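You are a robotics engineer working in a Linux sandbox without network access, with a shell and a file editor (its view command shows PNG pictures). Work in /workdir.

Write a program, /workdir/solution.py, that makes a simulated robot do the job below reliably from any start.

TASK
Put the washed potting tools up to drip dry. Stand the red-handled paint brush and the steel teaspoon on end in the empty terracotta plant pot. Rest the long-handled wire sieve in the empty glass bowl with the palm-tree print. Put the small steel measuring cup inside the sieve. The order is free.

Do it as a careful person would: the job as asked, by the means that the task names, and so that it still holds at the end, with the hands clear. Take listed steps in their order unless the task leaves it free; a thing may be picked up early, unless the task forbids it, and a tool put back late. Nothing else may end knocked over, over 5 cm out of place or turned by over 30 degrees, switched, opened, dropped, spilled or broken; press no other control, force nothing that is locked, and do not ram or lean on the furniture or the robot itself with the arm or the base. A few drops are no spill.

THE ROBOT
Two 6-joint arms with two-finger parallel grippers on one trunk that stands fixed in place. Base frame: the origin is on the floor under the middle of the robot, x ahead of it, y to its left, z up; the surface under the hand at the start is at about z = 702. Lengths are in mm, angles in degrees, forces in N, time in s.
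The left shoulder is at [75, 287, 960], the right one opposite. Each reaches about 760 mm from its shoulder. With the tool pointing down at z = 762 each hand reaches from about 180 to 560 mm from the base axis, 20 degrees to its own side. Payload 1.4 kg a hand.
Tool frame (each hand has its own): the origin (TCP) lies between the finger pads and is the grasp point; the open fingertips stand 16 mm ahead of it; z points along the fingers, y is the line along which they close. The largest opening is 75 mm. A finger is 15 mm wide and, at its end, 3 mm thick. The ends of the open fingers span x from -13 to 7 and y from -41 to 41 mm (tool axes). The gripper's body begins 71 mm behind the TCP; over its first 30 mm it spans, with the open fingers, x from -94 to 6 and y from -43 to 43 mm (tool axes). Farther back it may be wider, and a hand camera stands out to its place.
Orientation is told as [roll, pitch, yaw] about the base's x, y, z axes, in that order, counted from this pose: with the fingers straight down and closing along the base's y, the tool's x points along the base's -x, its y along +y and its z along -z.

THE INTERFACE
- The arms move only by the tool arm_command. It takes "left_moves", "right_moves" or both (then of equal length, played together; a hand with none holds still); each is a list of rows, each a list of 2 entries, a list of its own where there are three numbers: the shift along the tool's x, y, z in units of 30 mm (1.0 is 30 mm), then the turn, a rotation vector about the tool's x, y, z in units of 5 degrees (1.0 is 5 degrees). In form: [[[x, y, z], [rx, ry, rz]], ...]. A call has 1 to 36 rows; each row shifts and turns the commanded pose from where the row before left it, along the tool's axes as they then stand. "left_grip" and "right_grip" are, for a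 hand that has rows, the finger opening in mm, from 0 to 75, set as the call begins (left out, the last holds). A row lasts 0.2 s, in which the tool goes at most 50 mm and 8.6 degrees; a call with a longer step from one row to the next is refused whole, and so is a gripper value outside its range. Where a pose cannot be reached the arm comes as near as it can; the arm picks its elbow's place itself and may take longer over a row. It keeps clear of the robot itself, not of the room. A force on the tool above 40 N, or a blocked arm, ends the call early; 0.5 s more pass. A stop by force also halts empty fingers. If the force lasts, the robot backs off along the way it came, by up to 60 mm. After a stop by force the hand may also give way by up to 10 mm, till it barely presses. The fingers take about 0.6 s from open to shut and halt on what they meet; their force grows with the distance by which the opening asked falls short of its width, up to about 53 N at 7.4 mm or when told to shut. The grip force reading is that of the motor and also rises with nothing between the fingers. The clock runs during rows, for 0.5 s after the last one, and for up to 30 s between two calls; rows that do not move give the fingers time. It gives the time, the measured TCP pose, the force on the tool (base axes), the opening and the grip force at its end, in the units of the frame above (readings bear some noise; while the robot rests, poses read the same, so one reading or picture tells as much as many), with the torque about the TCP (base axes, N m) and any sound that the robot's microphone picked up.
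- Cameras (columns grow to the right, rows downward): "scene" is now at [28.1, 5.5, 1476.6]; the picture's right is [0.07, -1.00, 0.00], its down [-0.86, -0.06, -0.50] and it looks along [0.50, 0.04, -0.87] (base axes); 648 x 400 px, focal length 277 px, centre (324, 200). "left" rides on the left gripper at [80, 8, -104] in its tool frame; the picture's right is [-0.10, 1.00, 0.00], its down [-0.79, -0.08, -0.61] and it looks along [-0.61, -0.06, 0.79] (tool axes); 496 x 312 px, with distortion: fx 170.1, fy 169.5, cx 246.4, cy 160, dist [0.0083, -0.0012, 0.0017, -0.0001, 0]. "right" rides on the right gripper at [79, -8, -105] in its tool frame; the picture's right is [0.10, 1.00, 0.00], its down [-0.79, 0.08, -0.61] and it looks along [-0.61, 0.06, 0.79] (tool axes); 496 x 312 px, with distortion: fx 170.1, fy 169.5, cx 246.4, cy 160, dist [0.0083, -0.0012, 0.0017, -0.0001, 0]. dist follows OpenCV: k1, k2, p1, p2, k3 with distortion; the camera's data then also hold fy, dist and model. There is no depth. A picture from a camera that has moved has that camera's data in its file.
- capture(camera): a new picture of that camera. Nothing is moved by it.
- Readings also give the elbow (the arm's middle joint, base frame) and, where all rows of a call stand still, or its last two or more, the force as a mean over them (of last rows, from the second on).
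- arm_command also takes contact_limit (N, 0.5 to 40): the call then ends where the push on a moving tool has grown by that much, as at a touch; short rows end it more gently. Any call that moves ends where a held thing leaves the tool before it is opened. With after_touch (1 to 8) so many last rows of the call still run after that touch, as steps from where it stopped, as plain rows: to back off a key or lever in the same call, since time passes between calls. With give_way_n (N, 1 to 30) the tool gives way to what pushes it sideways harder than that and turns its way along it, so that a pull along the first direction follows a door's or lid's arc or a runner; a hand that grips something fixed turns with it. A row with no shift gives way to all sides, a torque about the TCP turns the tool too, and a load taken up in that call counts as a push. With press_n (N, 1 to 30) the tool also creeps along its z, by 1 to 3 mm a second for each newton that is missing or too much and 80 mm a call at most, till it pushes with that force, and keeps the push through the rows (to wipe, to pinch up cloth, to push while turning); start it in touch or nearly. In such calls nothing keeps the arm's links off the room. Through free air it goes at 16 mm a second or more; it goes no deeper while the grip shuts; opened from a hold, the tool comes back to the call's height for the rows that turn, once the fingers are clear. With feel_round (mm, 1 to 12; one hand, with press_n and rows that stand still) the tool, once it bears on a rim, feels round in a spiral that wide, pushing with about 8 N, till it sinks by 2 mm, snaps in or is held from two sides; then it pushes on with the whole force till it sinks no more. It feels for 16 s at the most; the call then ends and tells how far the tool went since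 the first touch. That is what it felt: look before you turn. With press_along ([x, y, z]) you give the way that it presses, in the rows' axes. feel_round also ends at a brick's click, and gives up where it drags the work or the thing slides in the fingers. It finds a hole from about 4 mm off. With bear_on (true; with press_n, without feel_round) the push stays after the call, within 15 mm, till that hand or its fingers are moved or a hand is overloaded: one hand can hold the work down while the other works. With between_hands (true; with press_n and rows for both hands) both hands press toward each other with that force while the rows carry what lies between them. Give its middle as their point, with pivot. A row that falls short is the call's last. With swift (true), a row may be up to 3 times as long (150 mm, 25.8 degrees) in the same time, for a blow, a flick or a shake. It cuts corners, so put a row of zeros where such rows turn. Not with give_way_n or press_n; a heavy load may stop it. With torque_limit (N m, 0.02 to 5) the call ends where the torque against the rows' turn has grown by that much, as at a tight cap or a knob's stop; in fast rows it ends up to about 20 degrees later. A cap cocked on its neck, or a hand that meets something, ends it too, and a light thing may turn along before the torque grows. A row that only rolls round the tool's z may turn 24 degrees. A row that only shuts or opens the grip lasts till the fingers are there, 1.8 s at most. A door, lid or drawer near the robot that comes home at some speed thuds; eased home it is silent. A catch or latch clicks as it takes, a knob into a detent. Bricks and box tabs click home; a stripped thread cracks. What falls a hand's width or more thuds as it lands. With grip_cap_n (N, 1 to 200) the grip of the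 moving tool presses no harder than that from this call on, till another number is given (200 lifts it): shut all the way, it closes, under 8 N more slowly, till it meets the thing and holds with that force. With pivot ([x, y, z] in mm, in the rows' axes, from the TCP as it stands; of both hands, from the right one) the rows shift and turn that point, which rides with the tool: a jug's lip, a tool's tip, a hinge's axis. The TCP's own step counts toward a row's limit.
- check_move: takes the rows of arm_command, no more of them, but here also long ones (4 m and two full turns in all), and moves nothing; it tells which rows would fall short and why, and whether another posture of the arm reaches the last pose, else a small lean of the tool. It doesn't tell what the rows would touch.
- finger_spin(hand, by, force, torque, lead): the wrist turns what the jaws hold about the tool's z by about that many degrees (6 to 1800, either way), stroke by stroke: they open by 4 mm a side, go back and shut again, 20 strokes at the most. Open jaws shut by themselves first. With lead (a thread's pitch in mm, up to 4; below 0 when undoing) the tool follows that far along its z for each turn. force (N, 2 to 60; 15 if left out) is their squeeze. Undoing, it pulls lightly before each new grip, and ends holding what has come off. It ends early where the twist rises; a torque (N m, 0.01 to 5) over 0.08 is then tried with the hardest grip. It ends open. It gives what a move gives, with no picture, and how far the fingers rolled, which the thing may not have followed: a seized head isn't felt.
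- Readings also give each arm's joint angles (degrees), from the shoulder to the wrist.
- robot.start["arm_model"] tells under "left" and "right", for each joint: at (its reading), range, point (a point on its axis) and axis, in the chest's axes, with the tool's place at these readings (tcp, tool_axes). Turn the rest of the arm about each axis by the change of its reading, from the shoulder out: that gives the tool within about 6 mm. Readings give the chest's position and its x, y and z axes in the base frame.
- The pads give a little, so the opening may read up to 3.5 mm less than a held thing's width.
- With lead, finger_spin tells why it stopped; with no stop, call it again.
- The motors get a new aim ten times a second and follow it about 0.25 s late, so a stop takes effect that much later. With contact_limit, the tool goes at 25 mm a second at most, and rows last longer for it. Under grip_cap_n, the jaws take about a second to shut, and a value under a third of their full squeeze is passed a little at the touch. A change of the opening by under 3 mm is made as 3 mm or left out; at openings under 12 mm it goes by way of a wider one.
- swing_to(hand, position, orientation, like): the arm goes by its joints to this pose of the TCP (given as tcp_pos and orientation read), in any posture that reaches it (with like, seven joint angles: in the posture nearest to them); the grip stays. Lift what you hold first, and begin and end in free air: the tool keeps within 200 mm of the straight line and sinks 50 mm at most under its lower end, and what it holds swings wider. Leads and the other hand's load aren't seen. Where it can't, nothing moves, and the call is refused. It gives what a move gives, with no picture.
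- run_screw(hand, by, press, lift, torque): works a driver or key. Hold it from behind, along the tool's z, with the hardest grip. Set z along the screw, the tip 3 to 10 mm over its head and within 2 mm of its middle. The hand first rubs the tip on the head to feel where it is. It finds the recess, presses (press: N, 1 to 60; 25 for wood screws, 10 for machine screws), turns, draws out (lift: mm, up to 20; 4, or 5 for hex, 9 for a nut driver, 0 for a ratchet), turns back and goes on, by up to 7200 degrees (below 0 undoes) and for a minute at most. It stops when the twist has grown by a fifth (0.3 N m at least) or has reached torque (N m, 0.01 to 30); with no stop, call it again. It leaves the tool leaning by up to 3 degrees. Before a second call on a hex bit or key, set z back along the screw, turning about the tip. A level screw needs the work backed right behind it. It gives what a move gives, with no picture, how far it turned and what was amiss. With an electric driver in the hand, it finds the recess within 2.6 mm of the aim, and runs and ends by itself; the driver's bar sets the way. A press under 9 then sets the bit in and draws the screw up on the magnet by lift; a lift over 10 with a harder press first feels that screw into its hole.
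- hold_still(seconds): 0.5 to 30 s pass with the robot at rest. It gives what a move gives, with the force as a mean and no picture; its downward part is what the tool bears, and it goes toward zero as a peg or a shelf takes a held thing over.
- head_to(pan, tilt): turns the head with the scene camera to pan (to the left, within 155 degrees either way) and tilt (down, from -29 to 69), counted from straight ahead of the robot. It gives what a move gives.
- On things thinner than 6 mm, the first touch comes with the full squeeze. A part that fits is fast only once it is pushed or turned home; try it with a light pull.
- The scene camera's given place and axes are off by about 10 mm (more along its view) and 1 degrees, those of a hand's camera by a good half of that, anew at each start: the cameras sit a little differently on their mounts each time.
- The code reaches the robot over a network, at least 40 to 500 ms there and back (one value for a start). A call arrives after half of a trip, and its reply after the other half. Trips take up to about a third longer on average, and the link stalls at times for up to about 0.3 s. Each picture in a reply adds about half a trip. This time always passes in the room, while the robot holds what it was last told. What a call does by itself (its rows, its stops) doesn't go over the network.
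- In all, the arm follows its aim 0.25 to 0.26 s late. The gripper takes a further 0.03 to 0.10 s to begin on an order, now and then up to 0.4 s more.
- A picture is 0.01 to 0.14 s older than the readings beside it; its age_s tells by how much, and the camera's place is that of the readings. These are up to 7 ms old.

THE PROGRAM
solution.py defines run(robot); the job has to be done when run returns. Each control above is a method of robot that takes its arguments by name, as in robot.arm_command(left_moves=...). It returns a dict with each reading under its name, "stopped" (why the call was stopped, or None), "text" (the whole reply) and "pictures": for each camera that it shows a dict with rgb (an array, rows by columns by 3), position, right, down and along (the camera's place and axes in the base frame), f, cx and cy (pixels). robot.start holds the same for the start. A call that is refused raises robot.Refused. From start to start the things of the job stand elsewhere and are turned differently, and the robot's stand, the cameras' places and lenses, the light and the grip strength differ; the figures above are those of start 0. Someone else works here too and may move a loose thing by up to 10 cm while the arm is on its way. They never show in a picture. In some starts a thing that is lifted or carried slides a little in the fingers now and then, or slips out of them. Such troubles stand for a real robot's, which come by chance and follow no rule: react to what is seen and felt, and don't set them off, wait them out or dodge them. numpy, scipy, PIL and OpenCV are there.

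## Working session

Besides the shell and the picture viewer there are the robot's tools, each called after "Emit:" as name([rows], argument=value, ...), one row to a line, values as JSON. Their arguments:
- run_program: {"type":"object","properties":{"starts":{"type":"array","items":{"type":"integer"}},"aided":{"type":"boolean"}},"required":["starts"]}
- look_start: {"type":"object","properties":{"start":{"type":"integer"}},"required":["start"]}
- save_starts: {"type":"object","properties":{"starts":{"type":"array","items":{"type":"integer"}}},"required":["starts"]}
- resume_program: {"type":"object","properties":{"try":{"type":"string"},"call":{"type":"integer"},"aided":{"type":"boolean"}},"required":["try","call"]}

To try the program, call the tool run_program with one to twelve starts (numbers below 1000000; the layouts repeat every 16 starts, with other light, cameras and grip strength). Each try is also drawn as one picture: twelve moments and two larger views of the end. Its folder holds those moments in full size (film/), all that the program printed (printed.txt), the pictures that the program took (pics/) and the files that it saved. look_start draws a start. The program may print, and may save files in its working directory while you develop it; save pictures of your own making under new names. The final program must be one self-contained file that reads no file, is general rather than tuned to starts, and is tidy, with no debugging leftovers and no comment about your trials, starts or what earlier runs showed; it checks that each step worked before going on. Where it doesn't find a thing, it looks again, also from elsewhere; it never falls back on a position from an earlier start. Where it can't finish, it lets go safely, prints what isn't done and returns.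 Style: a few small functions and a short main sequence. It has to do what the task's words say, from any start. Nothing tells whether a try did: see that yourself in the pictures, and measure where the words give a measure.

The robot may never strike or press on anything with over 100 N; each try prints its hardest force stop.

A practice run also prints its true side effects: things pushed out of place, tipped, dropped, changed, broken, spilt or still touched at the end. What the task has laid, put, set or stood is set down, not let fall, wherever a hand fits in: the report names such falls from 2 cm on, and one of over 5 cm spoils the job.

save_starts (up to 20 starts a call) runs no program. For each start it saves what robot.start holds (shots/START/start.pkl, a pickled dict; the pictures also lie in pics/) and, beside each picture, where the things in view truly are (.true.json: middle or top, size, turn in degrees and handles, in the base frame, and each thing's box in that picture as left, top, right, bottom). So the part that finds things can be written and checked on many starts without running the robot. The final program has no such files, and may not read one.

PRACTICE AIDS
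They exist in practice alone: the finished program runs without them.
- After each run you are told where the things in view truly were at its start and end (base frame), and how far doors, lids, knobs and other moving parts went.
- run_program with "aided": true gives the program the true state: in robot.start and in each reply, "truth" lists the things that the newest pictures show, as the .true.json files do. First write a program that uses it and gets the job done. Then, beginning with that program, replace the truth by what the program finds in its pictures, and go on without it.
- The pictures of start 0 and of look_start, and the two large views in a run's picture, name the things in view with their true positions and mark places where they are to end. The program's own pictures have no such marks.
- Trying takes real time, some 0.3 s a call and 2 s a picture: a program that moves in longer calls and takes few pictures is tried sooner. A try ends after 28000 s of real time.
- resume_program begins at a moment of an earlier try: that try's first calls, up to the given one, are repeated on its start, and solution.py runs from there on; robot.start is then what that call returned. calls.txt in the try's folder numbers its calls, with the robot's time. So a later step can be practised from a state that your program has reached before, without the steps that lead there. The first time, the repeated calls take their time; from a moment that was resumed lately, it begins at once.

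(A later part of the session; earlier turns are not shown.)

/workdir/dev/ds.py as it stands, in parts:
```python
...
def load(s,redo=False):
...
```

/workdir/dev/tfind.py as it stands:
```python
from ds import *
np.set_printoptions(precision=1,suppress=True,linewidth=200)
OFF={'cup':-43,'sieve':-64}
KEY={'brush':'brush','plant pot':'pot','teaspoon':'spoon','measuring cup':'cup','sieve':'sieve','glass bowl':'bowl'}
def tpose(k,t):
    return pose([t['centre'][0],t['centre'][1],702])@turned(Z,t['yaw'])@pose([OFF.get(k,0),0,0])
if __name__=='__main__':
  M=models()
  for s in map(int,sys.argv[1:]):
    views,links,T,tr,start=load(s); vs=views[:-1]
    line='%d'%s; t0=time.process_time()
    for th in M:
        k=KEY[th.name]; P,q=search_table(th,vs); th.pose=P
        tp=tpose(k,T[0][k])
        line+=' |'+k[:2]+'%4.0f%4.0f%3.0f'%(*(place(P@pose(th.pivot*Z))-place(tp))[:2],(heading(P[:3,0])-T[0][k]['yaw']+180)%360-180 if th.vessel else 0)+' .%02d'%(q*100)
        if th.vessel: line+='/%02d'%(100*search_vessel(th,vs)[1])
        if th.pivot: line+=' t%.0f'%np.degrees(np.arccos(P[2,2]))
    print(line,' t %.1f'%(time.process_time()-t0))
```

```bash
cd /workdir && cat src/f_main.py; cat dev/hooks.py; cat build.sh
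```

```text
# ------------------------------------------------------------------ the job

# Spots on the table for the left hand to look at, each with the roll, lean and cant of the tool.
LOOKOUTS = [(400, 260, 70, 5, -10), (520, 260, 0, 25, 10), (450, 260, -75, 10, 0),
            (570, 30, -45, 22, -12), (450, 0, 25, 24, 12), (350, 0, 75, 0, -5)]
MOST_TRIES = 6


class Bench:
    """The robot, and what it knows of the table."""

    def __init__(self, robot):
        self.robot, self.things = robot, models()
        self.utensils = [thing for thing in self.things if thing.vessel]
        self.arms = [Arm(robot, hand) for hand in SIDE]
        self.head, self.clutter = None, np.zeros((0, 3))

    # Moving about

    def travel(self, arm, goal, height, load=None, hold=None):
        """Brings the tool over the goal, with hand and load at least so high over the table."""
        known = [thing.points() for thing in self.things if thing is not load and thing.pose is not None]
        body = gripper_skin(arm.width)
        if load:
            body = np.r_[body, moved(hold, load.skin[::3])]
        postures = route(arm.link, arm.q, goal, body, Relief(known + [self.clutter]), TABLE + height)
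        arm.follow(postures, pace=0.6 if load else 1)

    def park(self, arm):
        if np.abs(arm.q - arm.PARKED).max() > 15:
            self.travel(arm, arm.link.true(arm.PARKED), 160)

    # Looking

    def overview(self):
        view = View(self.robot.capture(camera="scene")["pictures"]["scene"])
        if self.head is not None:
            view.pose = view.given @ self.head
        for arm in self.arms:
            for body in arm.bodies():
                view.hide(body)
        return view

    def tour(self, arm, lookouts):
        """A view from each of the lookouts."""
        views = []
        for lookout in lookouts:
            with suppress(Stopped):
                self.travel(arm, arm.lookout(*lookout), 160)
            views.append(arm.look())
        self.park(arm)
        return views

    def survey(self):
        """Views of the whole table from the head and from both hands."""
        views = []
        for arm in self.arms:
            views += self.tour(arm, [((x, SIDE[arm.hand] * y, TABLE + 30), *manner) for x, y, *manner in LOOKOUTS])
        return [self.overview()] + views

    def get_ready(self):
        """Calibrates the arms and cameras and finds the things."""
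        self.robot.head_to(pan=0, tilt=57)
        views = self.survey()
        head, matches = calibrate(views, {arm.hand: arm.link for arm in self.arms})
        if np.median(matches) < 20:
            raise Stopped("the views of the table do not agree")
        for thing in self.things:
            thing.pose, quality = search_table(thing, views)
            thing.in_doubt = quality < thing.least
        clutter = find_clutter(views)
        known = cKDTree(np.concatenate([thing.points()[:, :2] for thing in self.things]))
        self.head, self.clutter = head, clutter[known.query(clutter[:, :2])[0] > 25]

    def locate(self, thing, views, *region):
        """Finds a thing on the table or in its vessel; tells whether it was seen."""
        found, quality = search_table(thing, views, *region)
        near_vessel = thing.vessel and length((place(thing.pose) - place(thing.vessel.pose))[:2]) < 150
        inside, quality_inside = search_vessel(thing, views) if near_vessel else (None, 0)
        if quality > max(thing.least, quality_inside):
            thing.pose, thing.done = found, False
        elif quality_inside > 0.13:
            thing.pose, thing.done = inside, True
        else:
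            return False
        return True

    def inspect(self, doubted):
        """Looks closely at where a thing was, and all over the table if it is not there."""
        spot = (doubted.points().min(0) + doubted.points().max(0)) / 2
        arm = min(self.arms, key=lambda arm: length(spot - arm.link.points[0]))
        lean = np.clip((length((spot - arm.link.points[0])[:2]) - 380) / 7, 0, 25)
        views = self.tour(arm, [(spot, roll, lean, -roll / 6) for roll in (60, 0, -60)])
        views.insert(0, self.overview())
        for thing in self.things:
            if thing is doubted or length((place(thing.pose) - spot)[:2]) < 90:
                seen = self.locate(thing, views, place(thing.pose), 160)
                if thing is doubted and not (seen or thing.done):
                    seen = self.locate(thing, self.survey())
                    thing.lost = True
                thing.lost &= not seen
        doubted.in_doubt = False

    def track(self, thing, views):
        """Follows a thing that may have been shifted; tells whether the views show it."""
        found, quality = nudge(thing, views, thing.pose)
        elsewhere, quality_there = search_level(thing, views, thing.pose, 130)
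        if quality_there > 1.3 * max(quality, thing.least):
            found, quality = elsewhere, quality_there
        if quality > thing.least:
            thing.in_doubt |= length(moved(found, thing.skin) - thing.points()).max() > 25
            thing.pose = found
        return quality > thing.least

    def watch(self, views, *excepted):
        """Follows those things on the table that do not show where they were."""
        for thing in self.things:
            if not (thing.done or thing.lost or thing in excepted) and missing(thing, views[:1]):
                thing.in_doubt = True
                self.track(thing, views)

    def take_stock(self):
        """With the hands out of the way, makes sure where everything is."""
        for arm in self.arms:
            self.park(arm)
        if self.head is None:
            self.get_ready()
        view = self.overview()
        for thing in reversed(self.things):
            if thing.in_doubt or (not thing.lost and missing(thing, [view])):
                self.inspect(thing)

    # Handling

    def planner(self, thing):
        return Planner(thing, self.things, Relief([self.clutter]))

    def plan(self, thing):
        """The pose to bring a thing to, the grasp, the arm, and whether that pose is in its vessel.
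        Where no grasp suits both its place and its vessel, it is first laid somewhere handier."""
        planner = self.planner(thing)
        way = direct = planner.move(self.arms, planner.goals())
        if direct[0] > 7:
            layover = planner.move(self.arms, planner.layovers([arm.link for arm in self.arms]))
            way = layover if layover[0] < direct[0] else direct
        if way[0] >= planner.NO_WAY:
            raise Stopped(f"there is no room to take the {thing.name}")
        return *way[1:], way is direct

    def reach_for(self, arm, thing, grasp):
        """Brings the open fingers round the thing, after a look from close by."""
        arm.grip(thing.opening)
        self.travel(arm, raised(thing.pose @ grasp, 60), 50)
        views = [self.overview(), arm.look()]
        self.watch(views, thing)
        seen = self.track(thing, views)
        shifted, thing.in_doubt = thing.in_doubt, True
        if shifted or not seen or self.planner(thing).blocked(thing.pose @ grasp):
            raise Stopped("things are not where they were")
        arm.lower_to(thing.pose @ grasp)

    def take(self, arm, thing, grasp):
        """Shuts the fingers on the thing; gives its pose in the tool's frame."""
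        arm.grip(0)
        if not thing.widths[0] < arm.width < thing.widths[1]:
            raise Stopped(f"the fingers did not take the {thing.name} properly")
        hold = inverse(arm.tool()) @ thing.pose
        return pose(-(hold @ grasp)[1, 3] * Y) @ hold

    def see_hold(self, arm, thing, hold):
        """Looks at how a thing lies in the hand now; gives that, and the views of all else."""
        views = [self.overview(), arm.look()]
        found, _ = in_hand(thing, views, arm.tool(), hold)
        for view in views:
            view.hide(moved(found, thing.skin), 5)
        self.watch(views, thing, thing.vessel)
        return inverse(arm.tool()) @ found, views

    def aim(self, arm, thing, hold, views):
        """The pose in its vessel, as that is seen now, which suits the thing's hold best."""
        if not self.track(thing.vessel, views) and missing(thing.vessel, views):
            thing.vessel.in_doubt = True
            raise Stopped(f"the {thing.vessel.name} is not where it was")
        planner = self.planner(thing)
        poses, cost = planner.goals()
        cost += length(turn_of(inverse(arm.tool() @ hold) @ poses)) / 20
        cost, goal, _ = planner.cheapest(arm.link, (poses, cost), (inverse(hold)[None], [0]))
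        if cost >= planner.NO_WAY:
            raise Stopped(f"the {thing.vessel.name} is out of reach with this hold")
        return goal

    def put(self, arm, thing, hold, goal, final):
        """Lifts the thing, carries it over the goal and lowers it."""
        self.travel(arm, raised(arm.tool(), 50), 30, thing, hold)
        hold, _ = self.see_hold(arm, thing, hold)
        for _ in range(4):
            self.travel(arm, goal @ inverse(hold), 30, thing, hold)
            hold, views = self.see_hold(arm, thing, hold)
            if final:
                goal = self.aim(arm, thing, hold, views)
            tool = goal @ inverse(hold)
            if length((place(tool) - place(arm.tool()))[:2]) < 25 and length(turn_of(inverse(arm.tool()) @ tool)) < 10:
                break
        self.travel(arm, tool, 30, thing, hold)
        arm.lower_to(tool)

    def put_or_return(self, arm, thing, hold, goal, final):
        """Puts the held thing down; if that fails, back where it came from."""
        try:
            self.put(arm, thing, hold, goal, final)
        except Stopped:
            if not arm.slipped:
                with suppress(Stopped):
                    self.put(arm, thing, hold, thing.pose, final=False)
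            raise
        finally:
            below = pose((place(arm.tool() @ hold) - place(thing.pose)) * [1, 1, 0]) @ thing.pose
            thing.pose = below if arm.slipped else arm.tool() @ hold

    def put_away(self, thing):
        """Moves a thing once; taking stock afterwards shows where it has ended."""
        thing.tries += 1
        goal, grasp, arm, final = self.plan(thing)
        try:
            self.reach_for(arm, thing, grasp)
            self.put_or_return(arm, thing, self.take(arm, thing, grasp), goal, final)
        except Stopped:
            thing.distrust(grasp)
            raise
        finally:
            arm.grip(thing.opening)
            arm.back_off(40)

    def next_utensil(self):
        """The next one to put away, if any; one that keeps failing waits for the others."""
        ready = [thing for thing in self.utensils if not (thing.done or thing.lost or thing.vessel.lost)
                 and (thing.vessel.done or not thing.vessel.vessel) and thing.tries < MOST_TRIES]
        return min(ready, key=lambda thing: thing.tries // 3, default=None)


def run(robot):
    bench = Bench(robot)
    for _ in range(5 * MOST_TRIES):
        try:
            bench.take_stock()
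            thing = bench.next_utensil()
            if thing is None:
                break
            bench.put_away(thing)
        except Stopped as reason:
            print(f"A step failed: {reason}")
    for thing in bench.utensils:
        if thing.lost or not thing.done:
            print(f"Not done: the {thing.name} is not seen in the {thing.vessel.name}.")


# ================= development hooks
import pickle, time
LOG = open('log.txt', 'w')
STATE = dict(n=0, truth={}, t0=time.process_time(), sim=0, pics=[])
TRUE = {'brush': 'paint brush', 'plant pot': 'clay plant pot', 'teaspoon': 'teaspoon', 'measuring cup': 'measuring cup', 'sieve': 'sieve', 'glass bowl': 'medium palm-print bowl'}
np.set_printoptions(precision=1, suppress=True, linewidth=220)
def log(*a):
    print('%3d %5.1f' % (STATE['n'], STATE['sim']), *a, file=LOG, flush=True)
class Spy:
    def __init__(self, r):
        self.r, self.start, self.Refused = r, r.start, r.Refused
    def __getattr__(self, k):
        def call(**kw):
            rep = getattr(self.r, k)(**kw); STATE['n'] += 1; STATE['sim'] = rep.get('time_s', STATE['sim'])
            for t in rep.get('truth') or []:
                old = STATE['truth'].get(t['name']); STATE['truth'][t['name']] = t; th = STATE.get('thing')
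                if old and 'tumbler' not in t['name'] and length(np.subtract(old['centre'], t['centre'])) > 6 and not (th and TRUE[th.name] == t['name']):
                    log('!! moved', t['name'], old['centre'], '->', t['centre'], 'tcps', np.round(rep.get('left_tcp_pos', 0)), np.round(rep.get('right_tcp_pos', 0)))
            STATE['last'] = rep
            if rep.get('stopped') or 'sound' in rep.get('text', '') or 'out of reach' in rep.get('text', ''): log('!!', k, str(rep.get('stopped'))[:90], [l[:100] for l in rep['text'].split('\n') if 'sound' in l or 'reach' in l])
            return rep
        return call
def wrap(owner, name, after):
    f = owner[name] if isinstance(owner, dict) else getattr(owner, name)
    def g(*a, **k):
        r = f(*a, **k); after(r, *a, **k); return r
    if isinstance(owner, dict): owner[name] = g
    else: setattr(owner, name, g)
def _view(r, v, picture, *a): v.rgb = np.asarray(picture['rgb']); v.n = STATE['n']
wrap(View, '__init__', _view)
def brief(T): return '%s r%s' % (place(T), turn_of(T))
def versus(th, P):
    t = STATE['truth'].get(TRUE[th.name]); lo, hi = th.skin.min(0), th.skin.max(0)
    mid = moved(P, ((lo + hi) / 2)[None])[0]; tilt = np.degrees(np.arccos(np.clip(P[2, 2], -1, 1)))
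    s = 'mid %s yaw %.0f tilt %.0f' % (mid, heading(P[:3, 0]), tilt)
    return s + (' TRUE d%s yaw %s tilt %s foot %s' % (mid - t['centre'] - STATE.get('gauge', 0), t['yaw'], t['tilt'], t['foot_top_z']) if t else '')
def crop(v, th, P, size=260):
    pts = np.concatenate([p.mean(1) for _, p in th.edges]); c = np.array(v.pixels(v.local(moved(P, pts)))).T
    lo, hi = np.maximum(c.min(0), 0), np.minimum(c.max(0), v.rgb.shape[1::-1]); mid = (lo + hi) / 2; k = size / max((hi - lo).max() * 1.3, 110)
    A = np.array([[k, 0, size / 2 - k * mid[0]], [0, k, size / 2 - k * mid[1]]])
    im = cv2.warpAffine(v.rgb, A, (size, size), flags=cv2.INTER_CUBIC)
    for x, y in (c @ A[:, :2].T + A[:, 2])[::2]: cv2.circle(im, (int(np.clip(x, -999, 999) * 8), int(np.clip(y, -999, 999) * 8)), 7, (0, 255, 255), -1, cv2.LINE_AA, 3)
    return im
DEPTH = [0]
def nest(name, after):
    f = globals()[name]
    def g(*a, **k):
        DEPTH[0] += 1; r = f(*a, **k); DEPTH[0] -= 1
        if not DEPTH[0]: after(r, *a, **k)
        return r
    globals()[name] = g
def fitted(label):
    def after(r, th, views, *a):
        if label == 'level' and STATE.get('near') is not None and length(place(r[0]) - place(STATE['near'])) < 5: return
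        if label == 'nudge': STATE['near'] = r[0]
        if r[0] is None: return log(label, th.name, 'None q%.2f' % r[1])
        each = ' '.join('%.2f/%.2f' % (s[0] / max(n[0], .01), n[0]) for s, n in (agreement(th, r[0][None], [v]) for v in views[:4]))
        log(label, th.name, 'q%.2f' % r[1], '(%s)' % each, versus(th, r[0]))
        if label == 'hand': log('    hold change', brief(inverse(a[0]) @ r[0] @ inverse(a[1])))
        if len(views) < 6 and label in ('hand', 'nudge', 'vessel'):
            for v in (views[:2] if len(views) < 3 else views[1:3]):
                im = crop(v, th, r[0]); cv2.putText(im, '%d %s %.2f' % (v.n, label, r[1]), (3, 14), 0, .5, (255, 255, 0), 1, cv2.LINE_AA); STATE['pics'].append(im)
        FITS.append((label, th.name, r, [keep(v) for v in views], a, dict(STATE['truth'])))
    return after
FITS, VIEWS = [], {}
def keep(v):
    d = {k: x for k, x in vars(v).items() if k != 'cues'}; d['open'] = np.isfinite(v.cues['red'])
    VIEWS.setdefault(v.n, d['rgb']); d['rgb'] = VIEWS[v.n]; d['open'] = np.packbits(d['open']); return d
for n, l in (('search_table', 'table'), ('nudge', 'nudge'), ('in_hand', 'hand'), ('search_vessel', 'vessel'), ('search_level', 'level')): nest(n, fitted(l))
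def _missing(r, th, views):
    s, n = agreement(th, th.pose[None], views)
    if r: log('!! missing', th.name, '%.2f/%.2f' % (s[0] / n[0], n[0]))
wrap(globals(), 'missing', _missing)
def _cal(r, views, links): log('cal', r[1], *[l.errors[:9] for l in links.values()])
wrap(globals(), 'calibrate', _cal)
def _move(r, self, arms, poses):
    STATE['thing'] = self.thing; g = r[2]; log('plan', self.thing.name, r[3].hand, 'cost %.1f' % r[0], 'grasp x%.0f tilt %.0f cant %.0f cam %+.0f' % (g[0, 3], np.degrees(np.arcsin(g[0, 2])), np.degrees(np.arcsin(g[1, 2])), g[0, 0]), 'q', r[3].link.solve(self.thing.pose @ g)[0].round(), '->', r[3].link.solve(r[1] @ g)[0].round(), place(r[1]))
wrap(Planner, 'move', _move)
def held(arm):
    th = STATE.get('thing'); t = th and STATE['truth'].get(TRUE[th.name])
    if not t or arm.width > th.widths[1] + 5: return ''
    return 'w%.1f in tool %s' % (arm.width, moved(inverse(arm.tool()), (np.array(t['centre']) + STATE.get('gauge', 0))[None])[0])
def _follow(r, arm, postures, pace=1, **k):
    F = np.array(STATE['last'][arm.hand + '_wrist_force'])
    if held(arm) or abs(F).max() > 8: log('      .', 'lag %.1f' % abs(arm.sent - arm.q).max(), 'z %.0f' % place(arm.tool())[2], 'F', F.round(), held(arm))
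def _ready(r, b):
    d = [moved(t.pose, ((t.skin.min(0) + t.skin.max(0)) / 2)[None])[0] - STATE['truth'][TRUE[t.name]]['centre'] for t in b.things if t.name in ('teaspoon', 'brush', 'measuring cup') and TRUE[t.name] in STATE['truth']]
    if d: STATE['gauge'] = np.median(d, 0) * [1, 1, 0]; log('gauge', STATE['gauge'])
wrap(Bench, 'get_ready', _ready)
wrap(Arm, 'follow', _follow)
def _lower(r, arm, goal): log('lowered', place(arm.tool()) - place(goal), turn_of(inverse(goal) @ arm.tool()))
wrap(Arm, 'lower_to', _lower)
def _grip(r, arm, o): log('grip', o, '->', arm.width, STATE['last'][arm.hand + '_grasp_force'], 'F', np.array(STATE['last'][arm.hand + '_wrist_force']), held(arm))
wrap(Arm, 'grip', _grip)
_run = run
def run(robot):
    try:
        _run(Spy(robot))
    finally:
        for k, n in TRUE.items():
            t = STATE['truth'].get(n)
            if t: log('end', k, t['centre'], 'tilt', t['tilt'], t['foot_top_z'])
        log('cpu %.0f' % (time.process_time() - STATE['t0'])); p = STATE['pics']
        if p:
            p = p + [p[0] * 0] * (-len(p) % 6)
            cv2.imwrite('fits.jpg', np.vstack([np.hstack(p[i:i + 6]) for i in range(0, len(p), 6)])[..., ::-1])
        pickle.dump((FITS, {k: v for k, v in robot.start.items() if k != 'pictures'}), open('fits.pkl', 'wb'))
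#!/bin/bash
cd /workdir
if [ "$1" = dev ]; then cat src/[a-f]_*.py dev/hooks.py > solution.py; else cat src/[a-f]_*.py > solution.py; fi
python -m py_compile solution.py && wc -l solution.py
```

```bash
cd /workdir && cat dev/tplan.py dev/summ.sh dev/lg.sh; ls runs runs/012*; ls runs/012*/ | head -40
```

```text
from tfind import *
import json
KEY={'brush':'brush','plant pot':'pot','teaspoon':'spoon','measuring cup':'cup','sieve':'sieve','glass bowl':'bowl'}
def layout(s):
    st=pickle.load(open('/workdir/shots/%d/start.pkl'%s,'rb'))
    f=[x for x in glob.glob('/workdir/shots/%d/**/*scene*.true.json'%s,recursive=True)][0]
    J=json.load(open(f)); J=J if isinstance(J,list) else J.get('things',J)
    return st,{t['name']:t for t in J}
class A:
    def __init__(s,st,h): s.hand=h; s.link=Linkage(st,h)
def desc(th,r):
    cost,goal,g,arm=r; z=g[:3,2]; tz=(goal@g)[:3,2]
    return '%s %s%4.1f x%4.0f t%3.0f c%3.0f h%4.0f p%3.0f'%(KEY[th.name][:2],arm.hand[0],cost,g[0,3],np.degrees(np.arcsin(z[0])),np.degrees(np.arcsin(z[1])),heading(goal[:3,0]*(1 if abs(goal[2,0])<.7 else np.sign(goal[2,0]))),np.degrees(np.arccos(-tz[2])))
if __name__=='__main__':
  M=models()
  for s in map(int,sys.argv[1:]):
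    st,T=layout(s); arms=[A(st,h) for h in SIDE]
    for th in M: th.done=False; k=KEY[th.name]; th.pose=tpose(k,T[NAMES[k]])@pose((0,0,-702))@th.rests()[0]
    line='%2d'%s; t0=time.time()
    for th in M[2:]:
        p=Planner(th,M,Relief([])); r=p.move(arms,p.goals())
        if r[0]>7:
            r2=p.move(arms,p.layovers([a.link for a in arms]))
            if r2[0]<r[0]:
                line+=' |(%.0f) via '%r[0]+desc(th,r2)+str(place(r2[1])[:2].round()); th.pose=r2[1]; r=p.move(arms,p.goals())
        line+=' |'+desc(th,r); th.pose=r[1]; th.done=True
    print(line,'%.1fs'%(time.time()-t0))
#!/bin/bash
# one compact block per run
for d in /workdir/runs/$1*; do echo "== $(basename $d) $(tail -1 $d/log.txt)"; grep -E '!!' $d/log.txt | cut -c1-170 | head -${2:-8}
python - $d <<'PY'
import sys,re
L=open(sys.argv[1]+'/log.txt').read().split('\n'); o=[]
for l in L:
    m=re.search(r'^ *(\d+) .* vessel (\w+).*? q([-\d.]+) ',l)
    if m and int(m[1])>33: o.append('%s:%s%s'%(m[1],m[2][:2],m[3][1:]))
print('  vessel',' '.join(o))
print('  end',' '.join(re.sub(r'.* end (\w\w).*tilt (\S+) .*',r'\1 \2',l) for l in L if ' end ' in l and 'pot' not in l and 'bowl' not in l), '| lowered max', max([max(abs(float(x)) for x in re.search(r'lowered \[(.*?)\]',l)[1].split()) for l in L if 'lowered' in l]+[0]), '| F max', max([max(abs(float(x)) for x in re.search(r' F \[(.*?)\]',l)[1].split()) for l in L if ' F [' in l]+[0]))
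PY
done
#!/bin/bash
# lg.sh RUN from to [exclude]
cut -c1-190 /workdir/runs/$1/log.txt | sed -E 's/ +/ /g; s/\(.*\) mid/mid/; s/ foot .*//' | awk -v a=$2 -v b=$3 '$1>=a && $1<=b' | grep -vE "${4:-zzzz}"
runs:
002_start0
003_start11
003_start4
004_start16
004_start17
004_start18
004_start19
004_start20
004_start21
004_start22
004_start23
004_start24
004_start25
004_start26
004_start27
005_start2
005_start3
006_start3
006_start5
006_start6
006_start7
007_start0
007_start12
007_start13
007_start14
007_start8
007_start9
008_start8
009_start8
010_start8
011_start8
012_start28
012_start29
012_start30
012_start31
012_start33
012_start35
012_start36
012_start38

runs/012_start28:
calls.txt
film
film.png
fits.jpg
fits.pkl
log.txt
pics
printed.txt
solution.py

runs/012_start29:
calls.txt
film
film.png
fits.jpg
fits.pkl
log.txt
pics
printed.txt
solution.py

runs/012_start30:
calls.txt
film
film.png
fits.jpg
fits.pkl
log.txt
pics
printed.txt
solution.py

runs/012_start31:
calls.txt
film
film.png
fits.jpg
fits.pkl
log.txt
pics
printed.txt
solution.py

runs/012_start33:
calls.txt
film
film.png
fits.jpg
fits.pkl
log.txt
pics
printed.txt
solution.py

runs/012_start35:
calls.txt
film
film.png
fits.jpg
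fits.pkl
log.txt
pics
printed.txt
solution.py

runs/012_start36:
calls.txt
film
film.png
fits.jpg
fits.pkl
log.txt
pics
printed.txt
solution.py

runs/012_start38:
calls.txt
film
film.png
fits.jpg
fits.pkl
log.txt
pics
printed.txt
solution.py
runs/012_start28/:
calls.txt
film
film.png
fits.jpg
fits.pkl
log.txt
pics
printed.txt
solution.py

runs/012_start29/:
calls.txt
film
film.png
fits.jpg
fits.pkl
log.txt
pics
printed.txt
solution.py

runs/012_start30/:
calls.txt
film
film.png
fits.jpg
fits.pkl
log.txt
pics
printed.txt
solution.py

runs/012_start31/:
calls.txt
film
film.png
fits.jpg
fits.pkl
log.txt
```

View /workdir/start0/pics/000_scene.png

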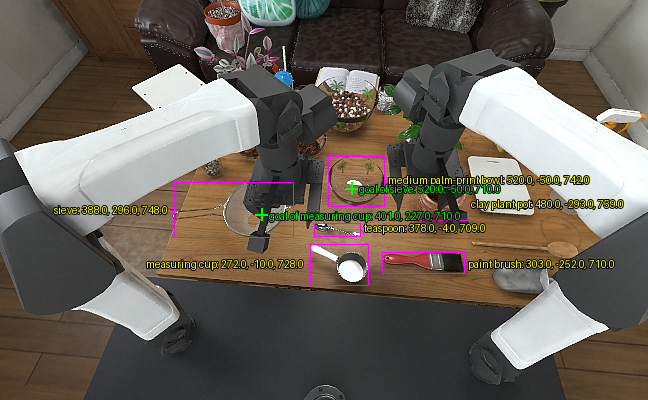

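```bash
cd /workdir && dev/lg.sh 012_start36 60 175 'zzz' | cut -c1-150 | head -120
```

```text
 62 164.6 . lag 0.6 z 913 F [-12. -2. -2.] 
 64 168.1 . lag 1.3 z 894 F [9. 1. 1.] 
 67 173.0 table plant pot q0.23 mid [ 534.4 -210.2 763.9] yaw -2 tilt 0 TRUE d[ 1.5 -3.2 4.9] yaw -143.0 tilt 0
 67 173.0 table teaspoon q0.10 mid [ 610.9 -271.9 709. ] yaw 136 tilt 0 TRUE d[ 67. -35.8 -66. ] yaw 105.0 tilt 69
 67 173.0 vessel teaspoon q0.17 mid [ 546.6 -238.5 776.8] yaw -64 tilt 68 TRUE d[ 2.7 -2.5 1.8] yaw 105.0 tilt 69
 67 173.0 plan sieve left cost 3.5 grasp x131 tilt 20 cant -8 cam -1 q [ 5. 63. 58. 45. 82. 3.] -> [ 21. 67. 41. 72. 108. 112.] [578. -2.4 728.1]
 68 175.4 grip 49 -> 49.6 0.0 F [2.8 1.4 2. ] 
 71 180.8 nudge sieve q0.33 mid [502.6 234. 737.9] yaw 0 tilt 5 TRUE d[ -3.3 3.1 -10.1] yaw 0.0 tilt 0
 75 186.4 lowered [-0.9 0.2 -2.2] [ 0. -0. 0.1]
 76 187.9 grip 0 -> 25.5 52.3 F [-1.1 0.1 2.3] w25.5 in tool [68.3 -2.1 1.5]
 77 189.5 . lag 1.4 z 802 F [-1. 0. -4.] w25.5 in tool [68.5 -3.2 2.5]
 79 189.5 hand sieve q0.28 mid [496.9 234.6 775. ] yaw -1 tilt 6 TRUE d[-6. 2.7 -8. ] yaw -2.0 tilt 1
 79 189.5 hold change [ 2.2 -1.2 -1.4] r[2.4 0.2 0.5]
 81 199.3 . lag 2.1 z 856 F [ 7. -2. -2.] w25.5 in tool [74.2 1.3 0.9]
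 83 199.3 hand sieve q0.29 mid [575.2 64.9 826.3] yaw 94 tilt 5 TRUE d[ 2.2 -0. -7.7] yaw 94.0 tilt 2
 83 199.3 hold change [ 0.4 0.1 -0.2] r[ 1.4 -0.1 0. ]
 83 199.3 nudge glass bowl q0.40 mid [575.3 4.7 746.5] yaw -5 tilt 0 TRUE d[-0.6 3.8 4.5] yaw -90.0 tilt 0
 84 201.6 . lag 1.2 z 847 F [ 1. -1. -2.] w25.5 in tool [75.8 1.3 -0.5]
 85 203.1 . lag 1.4 z 824 F [ 7. -4. -1.] w25.5 in tool [76.4 1.7 -0.1]
 86 204.3 . lag 1.1 z 806 F [ 2. -2. -2.] w25.5 in tool [75.9 1.4 -0.1]
 87 205.2 . lag 0.6 z 808 F [-10. 3. -2.] w25.5 in tool [75.6 1.9 -0.5]
 88 206.4 . lag 1.0 z 805 F [-7. 2. -0.] w25.5 in tool [75.7 0.9 -1. ]
 88 206.4 lowered [ 2.9 -0.6 8.3] [ 0.7 0.3 -0.2]
 89 208.4 grip 49 -> 48.5 0.0 F [ 3.6 -0.9 -0.5] 
100 236.2 table glass bowl q0.21 mid [580.4 2.1 746.5] yaw -3 tilt 0 TRUE d[4.5 1.2 4.5] yaw -90.0 tilt 0
100 236.2 table sieve q0.08 mid [599.9 46.3 724.5] yaw 74 tilt 19 TRUE d[ 22.9 -16.6 -49.5] yaw 89.0 tilt 0
100 236.2 vessel sieve q0.27 mid [583.3 65.7 761.9] yaw 90 tilt 6 TRUE d[ 6.4 2.8 -12.1] yaw 89.0 tilt 0
100 236.2 plan measuring cup right cost 2.1 grasp x113 tilt -30 cant 0 cam +1 q [ 36. 37. 112. 25. 60. -71.] -> [32. 52. 65. 51. 95. 1.] [569.3 -9.4 7
101 240.4 grip 43 -> 42.9 0.1 F [ 0.5 0.9 -0.3] 
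104 248.2 nudge measuring cup q0.36 mid [309.4 30. 728. ] yaw -70 tilt 0 TRUE d[-0.6 2.1 0. ] yaw -70.0 tilt 0
108 253.5 lowered [0.3 0.6 0.2] [-0.1 -0.2 -0.2]
109 255.1 grip 0 -> 19.6 53.3 F [-2.2 -1.3 2.2] w19.6 in tool [-45. 0.5 56.8]
110 257.1 !! arm_command stopped in row 5 (right hand): the held thing left the tool; the commanded pose is now the []
111 258.6 grip 43 -> 43.3 0.1 F [-0.8 0.1 0.3] 
124 291.2 table measuring cup q0.39 mid [306.4 13.9 728. ] yaw -68 tilt 0 TRUE d[-1.5 -2.1 0. ] yaw -69.0 tilt 0
124 291.2 plan measuring cup left cost 3.1 grasp x106 tilt -10 cant 8 cam -1 q [ 57. 70. 48. 70. 99. -13.] -> [ 42. 60. 51. 58. 81. -104.] [570.2 -10.
125 293.3 grip 43 -> 42.5 0.0 F [1.9 0.3 0. ] 
128 300.2 nudge measuring cup q0.47 mid [305.7 14.7 728. ] yaw -69 tilt 0 TRUE d[-2.2 -1.3 0. ] yaw -69.0 tilt 0
132 305.6 lowered [ 0.5 -0.4 -1.2] [0. 0. 0.2]
133 307.2 grip 0 -> 18.1 52.7 F [-3.6 6.2 2.1] w18.1 in tool [59. -2.7 37.3]
134 309.3 . lag 1.8 z 813 F [ 7. -12. -2.] w18.1 in tool [57.5 -5.9 38.2]
136 309.3 hand measuring cup q0.53 mid [308.6 17.4 784.2] yaw -70 tilt 4 TRUE d[ 1.7 0.4 -1.8] yaw -70.0 tilt 1
136 309.3 hold change [ 1.5 -1.7 0.4] r[-3.5 -2.8 0.3]
137 317.4 . lag 4.5 z 918 F [-8. 7. -2.] w17.8 in tool [53.3 -7.1 35.2]
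139 317.4 hand measuring cup q0.39 mid [521.3 -13.1 877.1] yaw -145 tilt 14 TRUE d[ 1.4 -3. -3.9] yaw -145.0 tilt 14
139 317.4 hold change [-5.1 0.3 1. ] r[-0.6 2.5 -0. ]
139 317.4 nudge sieve q0.15 mid [579.6 58.6 761.1] yaw 91 tilt 5 TRUE d[ 2.7 -4.3 -12.9] yaw 89.0 tilt 0
140 320.4 . lag 1.9 z 897 F [-2. 1. -2.] w17.8 in tool [54.1 -7.8 35.3]
142 320.4 hand measuring cup q0.37 mid [541.9 -35.7 854.7] yaw -145 tilt 21 TRUE d[ 5. -3.6 0.7] yaw -146.0 tilt 19
142 320.4 hold change [0.2 0.3 0.1] r[-1.4 3. 0.7]
142 320.4 nudge sieve q0.14 mid [587. 59. 758.5] yaw 89 tilt 10 TRUE d[ 10.1 -3.9 -15.5] yaw 89.0 tilt 0
142 320.4 level sieve q0.05 mid [ 547.3 -127.6 762.5] yaw -82 tilt 4 TRUE d[ -29.6 -190.5 -11.5] yaw 89.0 tilt 0
143 323.2 . lag 2.5 z 900 F [-5. 3. -1.] w17.8 in tool [54.4 -7.4 34.9]
144 325.4 . lag 1.2 z 836 F [10. -8. -0.] w17.8 in tool [58.5 -9. 35.6]
145 326.3 . lag 1.9 z 827 F [10. -8. -0.] w17.8 in tool [56.3 -8.2 37.2]
146 327.3 . lag 1.7 z 825 F [ 8. -5. -1.] w17.8 in tool [58.2 -8.2 35.7]
147 328.2 . lag 1.2 z 822 F [ 7. -5. -0.] w17.8 in tool [58.3 -9.3 35.3]
147 328.2 lowered [ 0.8 -0.4 2.5] [-0.4 0.2 0.3]
148 329.8 grip 43 -> 42.9 0.0 F [ 1.9 -0.3 -1.1] 
149 331.6 . lag 1.8 z 858 F [ 8. -9. 1.] 
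160 361.9 table glass bowl q0.17 mid [579. 1.2 746.5] yaw -8 tilt 0 TRUE d[3. 0.3 4.5] yaw -90.0 tilt 0
160 361.9 table sieve q0.09 mid [527.2 -5.9 736.5] yaw -172 tilt 7 TRUE d[-49.7 -68.8 -37.5] yaw 89.0 tilt 0
160 361.9 vessel sieve q0.17 mid [583. 63. 766.] yaw 90 tilt 8 TRUE d[ 6.1 0.1 -8. ] yaw 89.0 tilt 0
160 361.9 table measuring cup q0.06 mid [588.7 -45.2 728. ] yaw -1 tilt 0 TRUE d[ 47.8 -20.2 -50. ] yaw -146.0 tilt 17
160 361.9 vessel measuring cup q0.25 mid [541.9 -24.4 779.9] yaw -145 tilt 16 TRUE d[1. 0.7 1.9] yaw -146.0 tilt 17
160 361.9 plan brush right cost 1.3 grasp x-33 tilt 10 cant -0 cam +1 q [ 37. 38. 126. 20. 99. -79.] -> [ 22. 48. 77. 46. 150. 77.] [ 551.2 -241.6 819
161 368.1 grip 53 -> 53.3 0.0 F [ 0.5 -0.6 0.4] 
165 376.8 nudge brush q0.59 mid [ 344.9 -205.9 710.5] yaw -62 tilt 0 TRUE d[-1. 2.2 0.5] yaw -63.0 tilt 0
169 382.2 lowered [-1.5 -2.1 -0.2] [-0.5 0.2 -0. ]
170 383.9 grip 0 -> 22.6 52.3 F [-0.2 -0.3 0.4] w22.6 in tool [32.4 0.9 15.3]
171 385.5 . lag 0.6 z 766 F [ 1. 2. -5.] w22.6 in tool [32.7 1.5 16.1]
173 385.5 hand brush q0.44 mid [ 340.6 -210.3 755.4] yaw -58 tilt 5 TRUE d[-1.3 1.7 -0.6] yaw -63.0 tilt 1
173 385.5 hold change [ 2. 4. -0.] r[-0.3 -4.1 -4.7]
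```

```bash
cd /workdir && cat runs/012_start*/printed.txt; cd dev; python tplan.py 0 1 2 3 4 5 6 7 8 9 10 11 12 13 14 15
```

```text
A step failed: the plant pot is out of reach with this hold
A step failed: stopped in row 8 (right hand): the held thing left the tool; the commanded pose is now the measured one
A step failed: stopped in row 5 (right hand): the held thing left the tool; the commanded pose is now the measured one
A step failed: the glass bowl is out of reach with this hold
A step failed: there is no room to take the brush
A step failed: there is no room to take the brush
A step failed: there is no room to take the brush
A step failed: there is no room to take the brush
A step failed: there is no room to take the brush
A step failed: there is no room to take the brush
Not done: the brush is not seen in the plant pot.
 0 |(9) via sp r 8.0 x   7 t  0 c  0 h -60 p  0[357. -75.] |sp r 2.8 x  12 t-30 c  0 h -70 p 42 |si l 0.6 x 138 t  0 c  0 h 145 p  3 |cu r 3.5 x 103 t 40 c  0 h  26 p 58 |br r 2.0 x -33 t 10 c -0 h  80 p 62 17.3s
 1 |sp r 5.9 x -26 t 20 c -0 h  35 p 58 |si l 0.5 x 139 t-10 c  0 h 145 p 13 |cu r 1.7 x 112 t-20 c  0 h-156 p  6 |br r 2.3 x -32 t  0 c  0 h  35 p 72 3.5s
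 2 |sp l 4.2 x -26 t 20 c -0 h -50 p 58 |si l 0.8 x 131 t 10 c  0 h-145 p  7 |cu r 1.8 x 112 t-20 c  0 h-115 p  7 |br r 2.2 x -33 t 10 c -0 h 130 p 65 5.1s
 3 |sp r 5.5 x  13 t-30 c -8 h -27 p 43 |si l 5.1 x 131 t 10 c  8 h-155 p 15 |cu r 3.4 x 113 t-30 c  0 h-156 p 18 |br r 4.6 x -30 t-10 c  8 h   3 p 90 3.2s
 4 |sp l 5.4 x -27 t 20 c -8 h -53 p 58 |si l 3.2 x 131 t 20 c  8 h-155 p 19 |cu r 2.6 x 112 t-20 c  0 h-150 p  7 |br r 2.9 x -33 t 10 c -0 h 112 p 65 5.2s
 5 |sp r 3.7 x -26 t 20 c -0 h   8 p 58 |(inf) via si l 6.2 x 131 t 20 c  0 h 100 p 15[434. 244.] |si l 1.2 x 139 t-20 c  0 h 155 p 23 |cu r 3.4 x 113 t-40 c  0 h-156 p 26 |br r 2.2 x -32 t  0 c  0 h   8 p 78 6.0s
 6 |sp r 7.8 x  13 t-30 c -8 h  34 p 43 |si l 3.2 x 131 t 20 c  8 h-155 p 19 |cu r 2.7 x 112 t-20 c  0 h-150 p  7 |br r10.9 x -40 t 10 c -8 h  94 p 75 16.3s
 7 |sp r 5.4 x -27 t 20 c -8 h  20 p 58 |si l 0.8 x 139 t-20 c  0 h 150 p 23 |cu r 2.2 x 113 t-30 c  0 h-156 p 16 |br r 2.2 x -32 t  0 c  0 h  20 p 72 3.9s
 8 |(32) via sp l12.2 x  14 t-10 c  0 h 100 p 10[508.  76.] |sp r 4.8 x -26 t 20 c -0 h  -8 p 58 |(inf) via si l 6.2 x 131 t 20 c  0 h-120 p 15[439. 281.] |si r 1.0 x 139 t-20 c  0 h-155 p 23 |(inf) via cu r 8.7 x 111 t  0 c  0 h-160 pnan[452.  19.] |cu l 3.4 x 113 t-40 c  0 h 156 p 26 |br r 2.5 x -37 t 30 c -0 h 172 p 78 12.7s
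 9 |sp l 5.4 x -24 t 10 c -0 h -50 p 68 |si l 3.2 x 131 t 20 c  8 h-155 p 19 |cu l 4.7 x 103 t 40 c  0 h -31 p 58 |br r 3.5 x -30 t-10 c -8 h -50 p 88 5.1s
10 |sp r 6.2 x  12 t-30 c  0 h  93 p 42 |(inf) via si l 6.4 x 130 t 30 c  0 h 100 p 25[480. 223.] |si l 0.7 x 139 t-10 c  0 h 150 p 13 |cu r 2.7 x 113 t-30 c  0 h-151 p 16 |br r 1.2 x -33 t 10 c -0 h -57 p 62 5.0s
11 |sp l 6.2 x -27 t 20 c  8 h -40 p 64 |si l 0.5 x 138 t  0 c  0 h 145 p  3 |cu r 1.6 x 112 t-20 c  0 h-146 p  6 |br r 1.7 x -35 t 20 c -0 h 110 p 86 6.9s
12 |sp l 4.5 x -26 t 20 c -0 h -43 p 58 |si l 1.0 x 131 t 10 c  0 h-155 p  7 |cu l 1.7 x 112 t-20 c  0 h 146 p  6 |(inf) via br r 8.0 x -28 t-30 c  0 h 120 p 30[ 302. -203.] |br r 2.3 x -33 t 10 c -0 h -43 p 68 9.6s
13 |(32) via sp l10.2 x   6 t 10 c  0 h -80 p 10[469.   1.] |sp r 3.8 x  12 t-30 c  0 h  -5 p 42 |(inf) via si l 6.4 x 130 t 30 c  0 h 100 p 25[480. 223.] |si l 0.7 x 139 t-10 c  0 h 150 p 13 |cu r 2.7 x 113 t-30 c  0 h-151 p 16 |br r 1.9 x -73 t 10 c -0 h -95 p 80 12.0s
14 |(31) via sp l10.0 x   7 t  0 c  0 h  40 p  0[413. 105.] |sp l 4.6 x  10 t-20 c  0 h -46 p 52 |si l 0.7 x 132 t  0 c  0 h  95 p  3 |cu l 2.7 x 103 t 30 c  0 h -29 p 52 |br r 1.3 x -33 t 10 c -0 h 119 p 65 16.4s
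15 |sp l 4.7 x  10 t-20 c  0 h -55 p 52 |si l 0.5 x 138 t  0 c  0 h 145 p  3 |cu r 1.6 x 112 t-20 c  0 h-146 p  6 |br r 1.4 x -33 t 10 c -0 h 110 p 65 6.3s/workdir/dev/tplan.py:13: RuntimeWarning: invalid value encountered in arccos
  return '%s %s%4.1f x%4.0f t%3.0f c%3.0f h%4.0f p%3.0f'%(KEY[th.name][:2],arm.hand[0],cost,g[0,3],np.degrees(np.arcsin(z[0])),np.degrees(np.arcsin(z[1])),heading(goal[:3,0]*(1 if abs(goal[2,0])<.7 else np.sign(goal[2,0]))),np.degrees(np.arccos(-tz[2])))
```

```bash
cd /workdir && dev/lg.sh 012_start30 33 110 'lag|level' | cut -c1-170 | head -60; echo; dev/lg.sh 012_start38 66 110 'lag|level' | cut -c1-170 | head -40
```

```text
 33 97.4 plan teaspoon left cost 7.2 grasp x10 tilt -20 cant 0 cam -1 q [ 44. 77. 46. 72. 105. -47.] -> [45. 57. 76. -4. 90. -3.] [ 511.5 -148.6 779.1]
 33 97.4 plan teaspoon left cost 9.7 grasp x7 tilt 0 cant 0 cam -1 q [ 38. 59. 77. 45. 91. -54.] -> [23. 53. 89. 38. 91. 60.] [415.4 104.4 702. ]
 34 129.4 grip 29 -> 29.3 0.0 F [ 0.6 0.1 -0.8] 
 37 137.1 nudge teaspoon q0.44 mid [420.1 67.9 709. ] yaw -90 tilt 0 TRUE d[-1.4 0.3 0. ] yaw -90.0 tilt 0
 41 146.4 lowered [ 1.4 -0.7 2.1] [-0.2 0. 0.2]
 42 148.3 grip 0 -> 4.6 51.0 F [ 2. -2.1 1.7] w4.6 in tool [ 1.7 -0.8 14.3]
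 45 151.2 hand teaspoon q0.39 mid [418.3 69.1 807.1] yaw -91 tilt 5 TRUE d[-1.3 0.6 2.1] yaw -90.0 tilt 4
 45 151.2 hold change [-1.7 -3.5 -0.8] r[-0.6 4.6 0.8]
 48 160.8 hand teaspoon q0.32 mid [ 510.4 -137.9 938.7] yaw -43 tilt 69 TRUE d[2.9 0.6 3.7] yaw -45.0 tilt 74
 48 160.8 hold change [-1. 3.6 -1.4] r[-1.8 0.6 -1.6]
 48 160.8 nudge plant pot q0.25 mid [ 489.3 -127. 763.9] yaw -1 tilt 0 TRUE d[0.8 0.5 4.9] yaw -91.0 tilt 0
 51 165.0 hand teaspoon q0.35 mid [ 509.1 -134.6 968.7] yaw -42 tilt 74 TRUE d[ 3.6 1.8 -0.3] yaw -45.0 tilt 73
 51 165.0 hold change [3. 0.4 0.2] r[-1.3 -0.8 -0.8]
 54 173.9 hand teaspoon q0.44 mid [444.6 40.5 833. ] yaw -90 tilt 13 TRUE d[1.1 6. 0. ] yaw -90.0 tilt 11
 54 173.9 hold change [ 2.8 -2.9 0.5] r[ 2.6 -5.6 0.7]
 57 177.8 hand teaspoon q0.46 mid [453.4 34. 814.2] yaw -91 tilt 13 TRUE d[-1.1 2.5 0.2] yaw -90.0 tilt 14
 57 177.8 hold change [-0. -0.5 -0. ] r[-0.1 -0.5 0.2]
 60 181.4 hand teaspoon q0.47 mid [453.3 36.3 811.5] yaw -91 tilt 14 TRUE d[-0.3 3.8 -0.5] yaw -90.0 tilt 15
 60 181.4 hold change [0.5 1. 0.2] r[-0.6 -0.6 -0.6]
 63 185.3 hand teaspoon q0.46 mid [453.1 35.2 811.1] yaw -91 tilt 15 TRUE d[-0.4 5.6 -1.9] yaw -90.0 tilt 15
 63 185.3 hold change [ 0.3 0.1 -0.2] r[-0.7 -0.7 0.1]
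 66 195.8 !! arm_command stopped in row 7 (left hand): the arm was blocked (hand on something outside); the command []
 67 197.8 grip 29 -> 28.6 0.0 F [ 1.7 -2.7 2.4] 
 78 233.0 table teaspoon q0.45 mid [433.9 53.3 709. ] yaw -98 tilt 0 TRUE d[-0.6 0.7 0. ] yaw -97.0 tilt 18
 78 233.0 plan teaspoon left cost 6.6 grasp x-24 tilt 10 cant -0 cam +1 q [ 22. 52. 94. 32. 81. 101.] -> [ 42. 55. 89. -31. 73. -10.] [ 505.9 -156.4 782.9]
 79 238.2 grip 29 -> 28.6 0.0 F [2.6 1.2 1.3] 
 82 244.3 nudge teaspoon q0.44 mid [433.9 52. 709. ] yaw -98 tilt 0 TRUE d[-0.6 -0.6 0. ] yaw -97.0 tilt 18
 86 252.9 lowered [ 2.5 -1.3 0.5] [ 0.2 0.1 -0. ]
 87 255.3 grip 0 -> 5.9 51.0 F [-1.5 -0.5 1.8] w5.9 in tool [22. 1.2 15.1]
 90 257.5 hand teaspoon q0.51 mid [429.8 52.7 749.4] yaw -96 tilt 3 TRUE d[ 1.2 -1.8 -0.6] yaw -96.0 tilt 16
 90 257.5 hold change [0.6 0.9 0.6] r[ 4.8 -1.1 -1.4]
 94 274.3 hand teaspoon q0.20 mid [ 503.6 -147.1 939.5] yaw 129 tilt 76 TRUE d[ 2. 1.4 -1.5] yaw 130.0 tilt 78
 94 274.3 hold change [ 1.8 0.3 -0.2] r[ 1.6 1.8 -0.4]
 94 274.3 nudge plant pot q0.27 mid [ 493.1 -128.7 763.9] yaw -1 tilt 0 TRUE d[ 0.5 -0.3 4.9] yaw -96.0 tilt 0
 99 285.6 lowered [-1.5 -0.1 -2.8] [0.1 0.6 0. ]
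100 288.0 grip 29 -> 28.8 0.1 F [0.1 0.5 0. ] 

 66 190.1 table plant pot q0.31 mid [ 532.8 -217.7 763.9] yaw -1 tilt 0 TRUE d[ 0.5 -1.7 4.9] yaw -41.0 tilt 0
 66 190.1 table teaspoon q0.10 mid [ 594.2 -232.8 709. ] yaw -21 tilt 0 TRUE d[ 52.9 -18.9 -58. ] yaw -3.0 tilt 52
 66 190.1 vessel teaspoon q0.21 mid [ 548.8 -214. 780.1] yaw 2 tilt 106 TRUE d[ 7.5 -0. 13.1] yaw -3.0 tilt 52
 66 190.1 plan sieve left cost 2.7 grasp x131 tilt 20 cant -8 cam -1 q [ 5. 60. 62. 41. 83. 4.] -> [ 20. 65. 45. 68. 109. 110.] [575.5 2.6 728.1]
 67 193.1 grip 49 -> 49.0 0.1 F [-0.6 0.3 -0.5] 
 70 198.7 nudge sieve q0.26 mid [501.7 236.5 738.2] yaw 0 tilt 5 TRUE d[-2.6 0.5 -9.8] yaw 0.0 tilt 0
 74 206.1 lowered [ 0.1 -0.8 0.5] [ 0.1 -0. 0.1]
 75 208.3 grip 0 -> 25.5 57.0 F [-0.9 0.1 0.8] w25.5 in tool [68.2 2. 2.3]
 78 210.1 hand sieve q0.28 mid [494.3 238. 777.3] yaw -3 tilt 7 TRUE d[-6.1 -1.1 -7.7] yaw -3.0 tilt 3
 78 210.1 hold change [ 3.6 -0.9 -1.2] r[2.9 1.4 1.7]
 82 220.9 hand sieve q0.27 mid [572.8 67.8 832.6] yaw 91 tilt 9 TRUE d[ 3.4 -7.3 -4.4] yaw 92.0 tilt 2
 82 220.9 hold change [1.7 4.2 7.8] r[ 3. 3.1 -0.3]
 82 220.9 nudge glass bowl q0.32 mid [575.5 7.7 746.5] yaw 2 tilt 0 TRUE d[1.1 1.6 4.5] yaw -90.0 tilt 0
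 85 224.0 hand sieve q0.34 mid [581.4 70.3 872.4] yaw 90 tilt 11 TRUE d[ 4. -2.8 -7.6] yaw 92.0 tilt 6
 85 224.0 hold change [1.6 0.4 1.9] r[6.3 2.1 2. ]
 88 233.0 hand sieve q0.26 mid [500.9 234.7 803.1] yaw 2 tilt 6 TRUE d[-3.4 1.7 -9.9] yaw 1.0 tilt 4
 88 233.0 hold change [ 0.4 -1.3 -0.7] r[-2.8 -1.2 -0.4]
 93 241.3 lowered [ 7.5 -0.1 10.5] [ 0.3 -1.8 0. ]
 94 243.1 grip 49 -> 48.5 0.0 F [-0.1 -0.7 0.8] 
105 271.2 table sieve q0.22 mid [512.3 234.1 744.1] yaw 0 tilt 2 TRUE d[-3.1 1.1 -9.9] yaw 0.0 tilt 5
105 271.2 plan sieve left cost 2.8 grasp x131 tilt 20 cant 8 cam -1 q [ 11. 57. 65. 38. 100. 10.] -> [ 41. 65. 45. 68. 71. -112.] [579.3 9.7 728.1]
106 275.4 grip 49 -> 48.5 0.0 F [1.4 1.8 1.3] 
109 281.0 nudge sieve q0.31 mid [512.9 234.1 743.9] yaw 1 tilt 2 TRUE d[ -2.4 1.1 -10.1] yaw 0.0 tilt 5
```

```bash
cd /workdir && python - <<'E'
import pickle,numpy as np
st=pickle.load(open('shots/0/start.pkl','rb'))
print(st['arm_model']['left']['range']); print(st['arm_model']['right']['range'])
E
cat dev/tfind.py; cat dev/showfit.py
```

```text
[[-148.0, 173.0], [-88.0, 118.0], [0.0, 0.0], [2.0, 175.0], [-88.0, 88.0], [2.0, 178.0], [-118.0, 118.0]]
[[-148.0, 173.0], [-88.0, 118.0], [0.0, 0.0], [2.0, 175.0], [-88.0, 88.0], [2.0, 178.0], [-118.0, 118.0]]
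from ds import *
np.set_printoptions(precision=1,suppress=True,linewidth=200)
OFF={'cup':-43,'sieve':-64}
KEY={'brush':'brush','plant pot':'pot','teaspoon':'spoon','measuring cup':'cup','sieve':'sieve','glass bowl':'bowl'}
def tpose(k,t):
    return pose([t['centre'][0],t['centre'][1],702])@turned(Z,t['yaw'])@pose([OFF.get(k,0),0,0])
if __name__=='__main__':
  M=models()
  for s in map(int,sys.argv[1:]):
    views,links,T,tr,start=load(s); vs=views[:-1]
    line='%d'%s; t0=time.process_time()
    for th in M:
        k=KEY[th.name]; P,q=search_table(th,vs); th.pose=P
        tp=tpose(k,T[0][k])
        line+=' |'+k[:2]+'%4.0f%4.0f%3.0f'%(*(place(P@pose(th.pivot*Z))-place(tp))[:2],(heading(P[:3,0])-T[0][k]['yaw']+180)%360-180 if th.vessel else 0)+' .%02d'%(q*100)
        if th.vessel: line+='/%02d'%(100*search_vessel(th,vs)[1])
        if th.pivot: line+=' t%.0f'%np.degrees(np.arccos(P[2,2]))
    print(line,' t %.1f'%(time.process_time()-t0))
from tfind import *
def loadfits(run):
    F,start=pickle.load(open('/workdir/runs/%s/fits.pkl'%run,'rb')); return F,start
def view(d):
    v=View.__new__(View); v.__dict__.update(d); v.cues=cues(v.rgb,9 if v.hand else 5)
    o=np.unpackbits(d['open'])[:v.rgb.shape[0]*v.rgb.shape[1]].reshape(v.rgb.shape[:2])
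    for c in v.cues.values(): c[o==0]=np.nan
    return v
if __name__=='__main__':
    M={t.name:t for t in models()}; ims=[]
    for a in sys.argv[1:]:
        run,ns=a.split(':'); F,start=loadfits(run)
        for n in map(int,ns.split(',')):
            hits=[(f,d) for f in F for d in f[3] if d['n']==n]
            if not hits:
                p=glob.glob('/workdir/runs/%s/pics/*%03d*.png'%(run,n)); print(n,p); ims.append(cv2.resize(cv2.imread(p[0])[...,::-1],(496,312))); continue
            v=view(hits[0][1]); im=v.rgb.copy(); im[np.isnan(v.cues['red'])]//=np.array([1,1,2],np.uint8)
            A=np.eye(3)[:2]; 
            if not v.hand:
                c=np.array(v.pixels(v.local(place(hits[0][0][2][0])[None])))[:,0]; A=np.array([[2.5,0,248-2.5*c[0]],[0,2.5,170-2.5*c[1]]])
            im=cv2.warpAffine(im,A,(496,312),flags=cv2.INTER_CUBIC)
            for f,d in hits:
                if f[2][0] is None: continue
                pts=np.concatenate([p.mean(1) for _,p in M[f[1]].edges])
                for x,y in np.array(v.pixels(v.local(moved(f[2][0],pts)))).T@A[:,:2].T+A[:,2]:
                    cv2.circle(im,(int(np.clip(x,-999,999)*8),int(np.clip(y,-999,999)*8)),6,(0,255,255),-1,cv2.LINE_AA,3)
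            cv2.putText(im,'%s %d'%(run,n),(3,14),0,.5,(255,255,0),1,cv2.LINE_AA); ims.append(im)
    from over import save
    save(ims,3)
```

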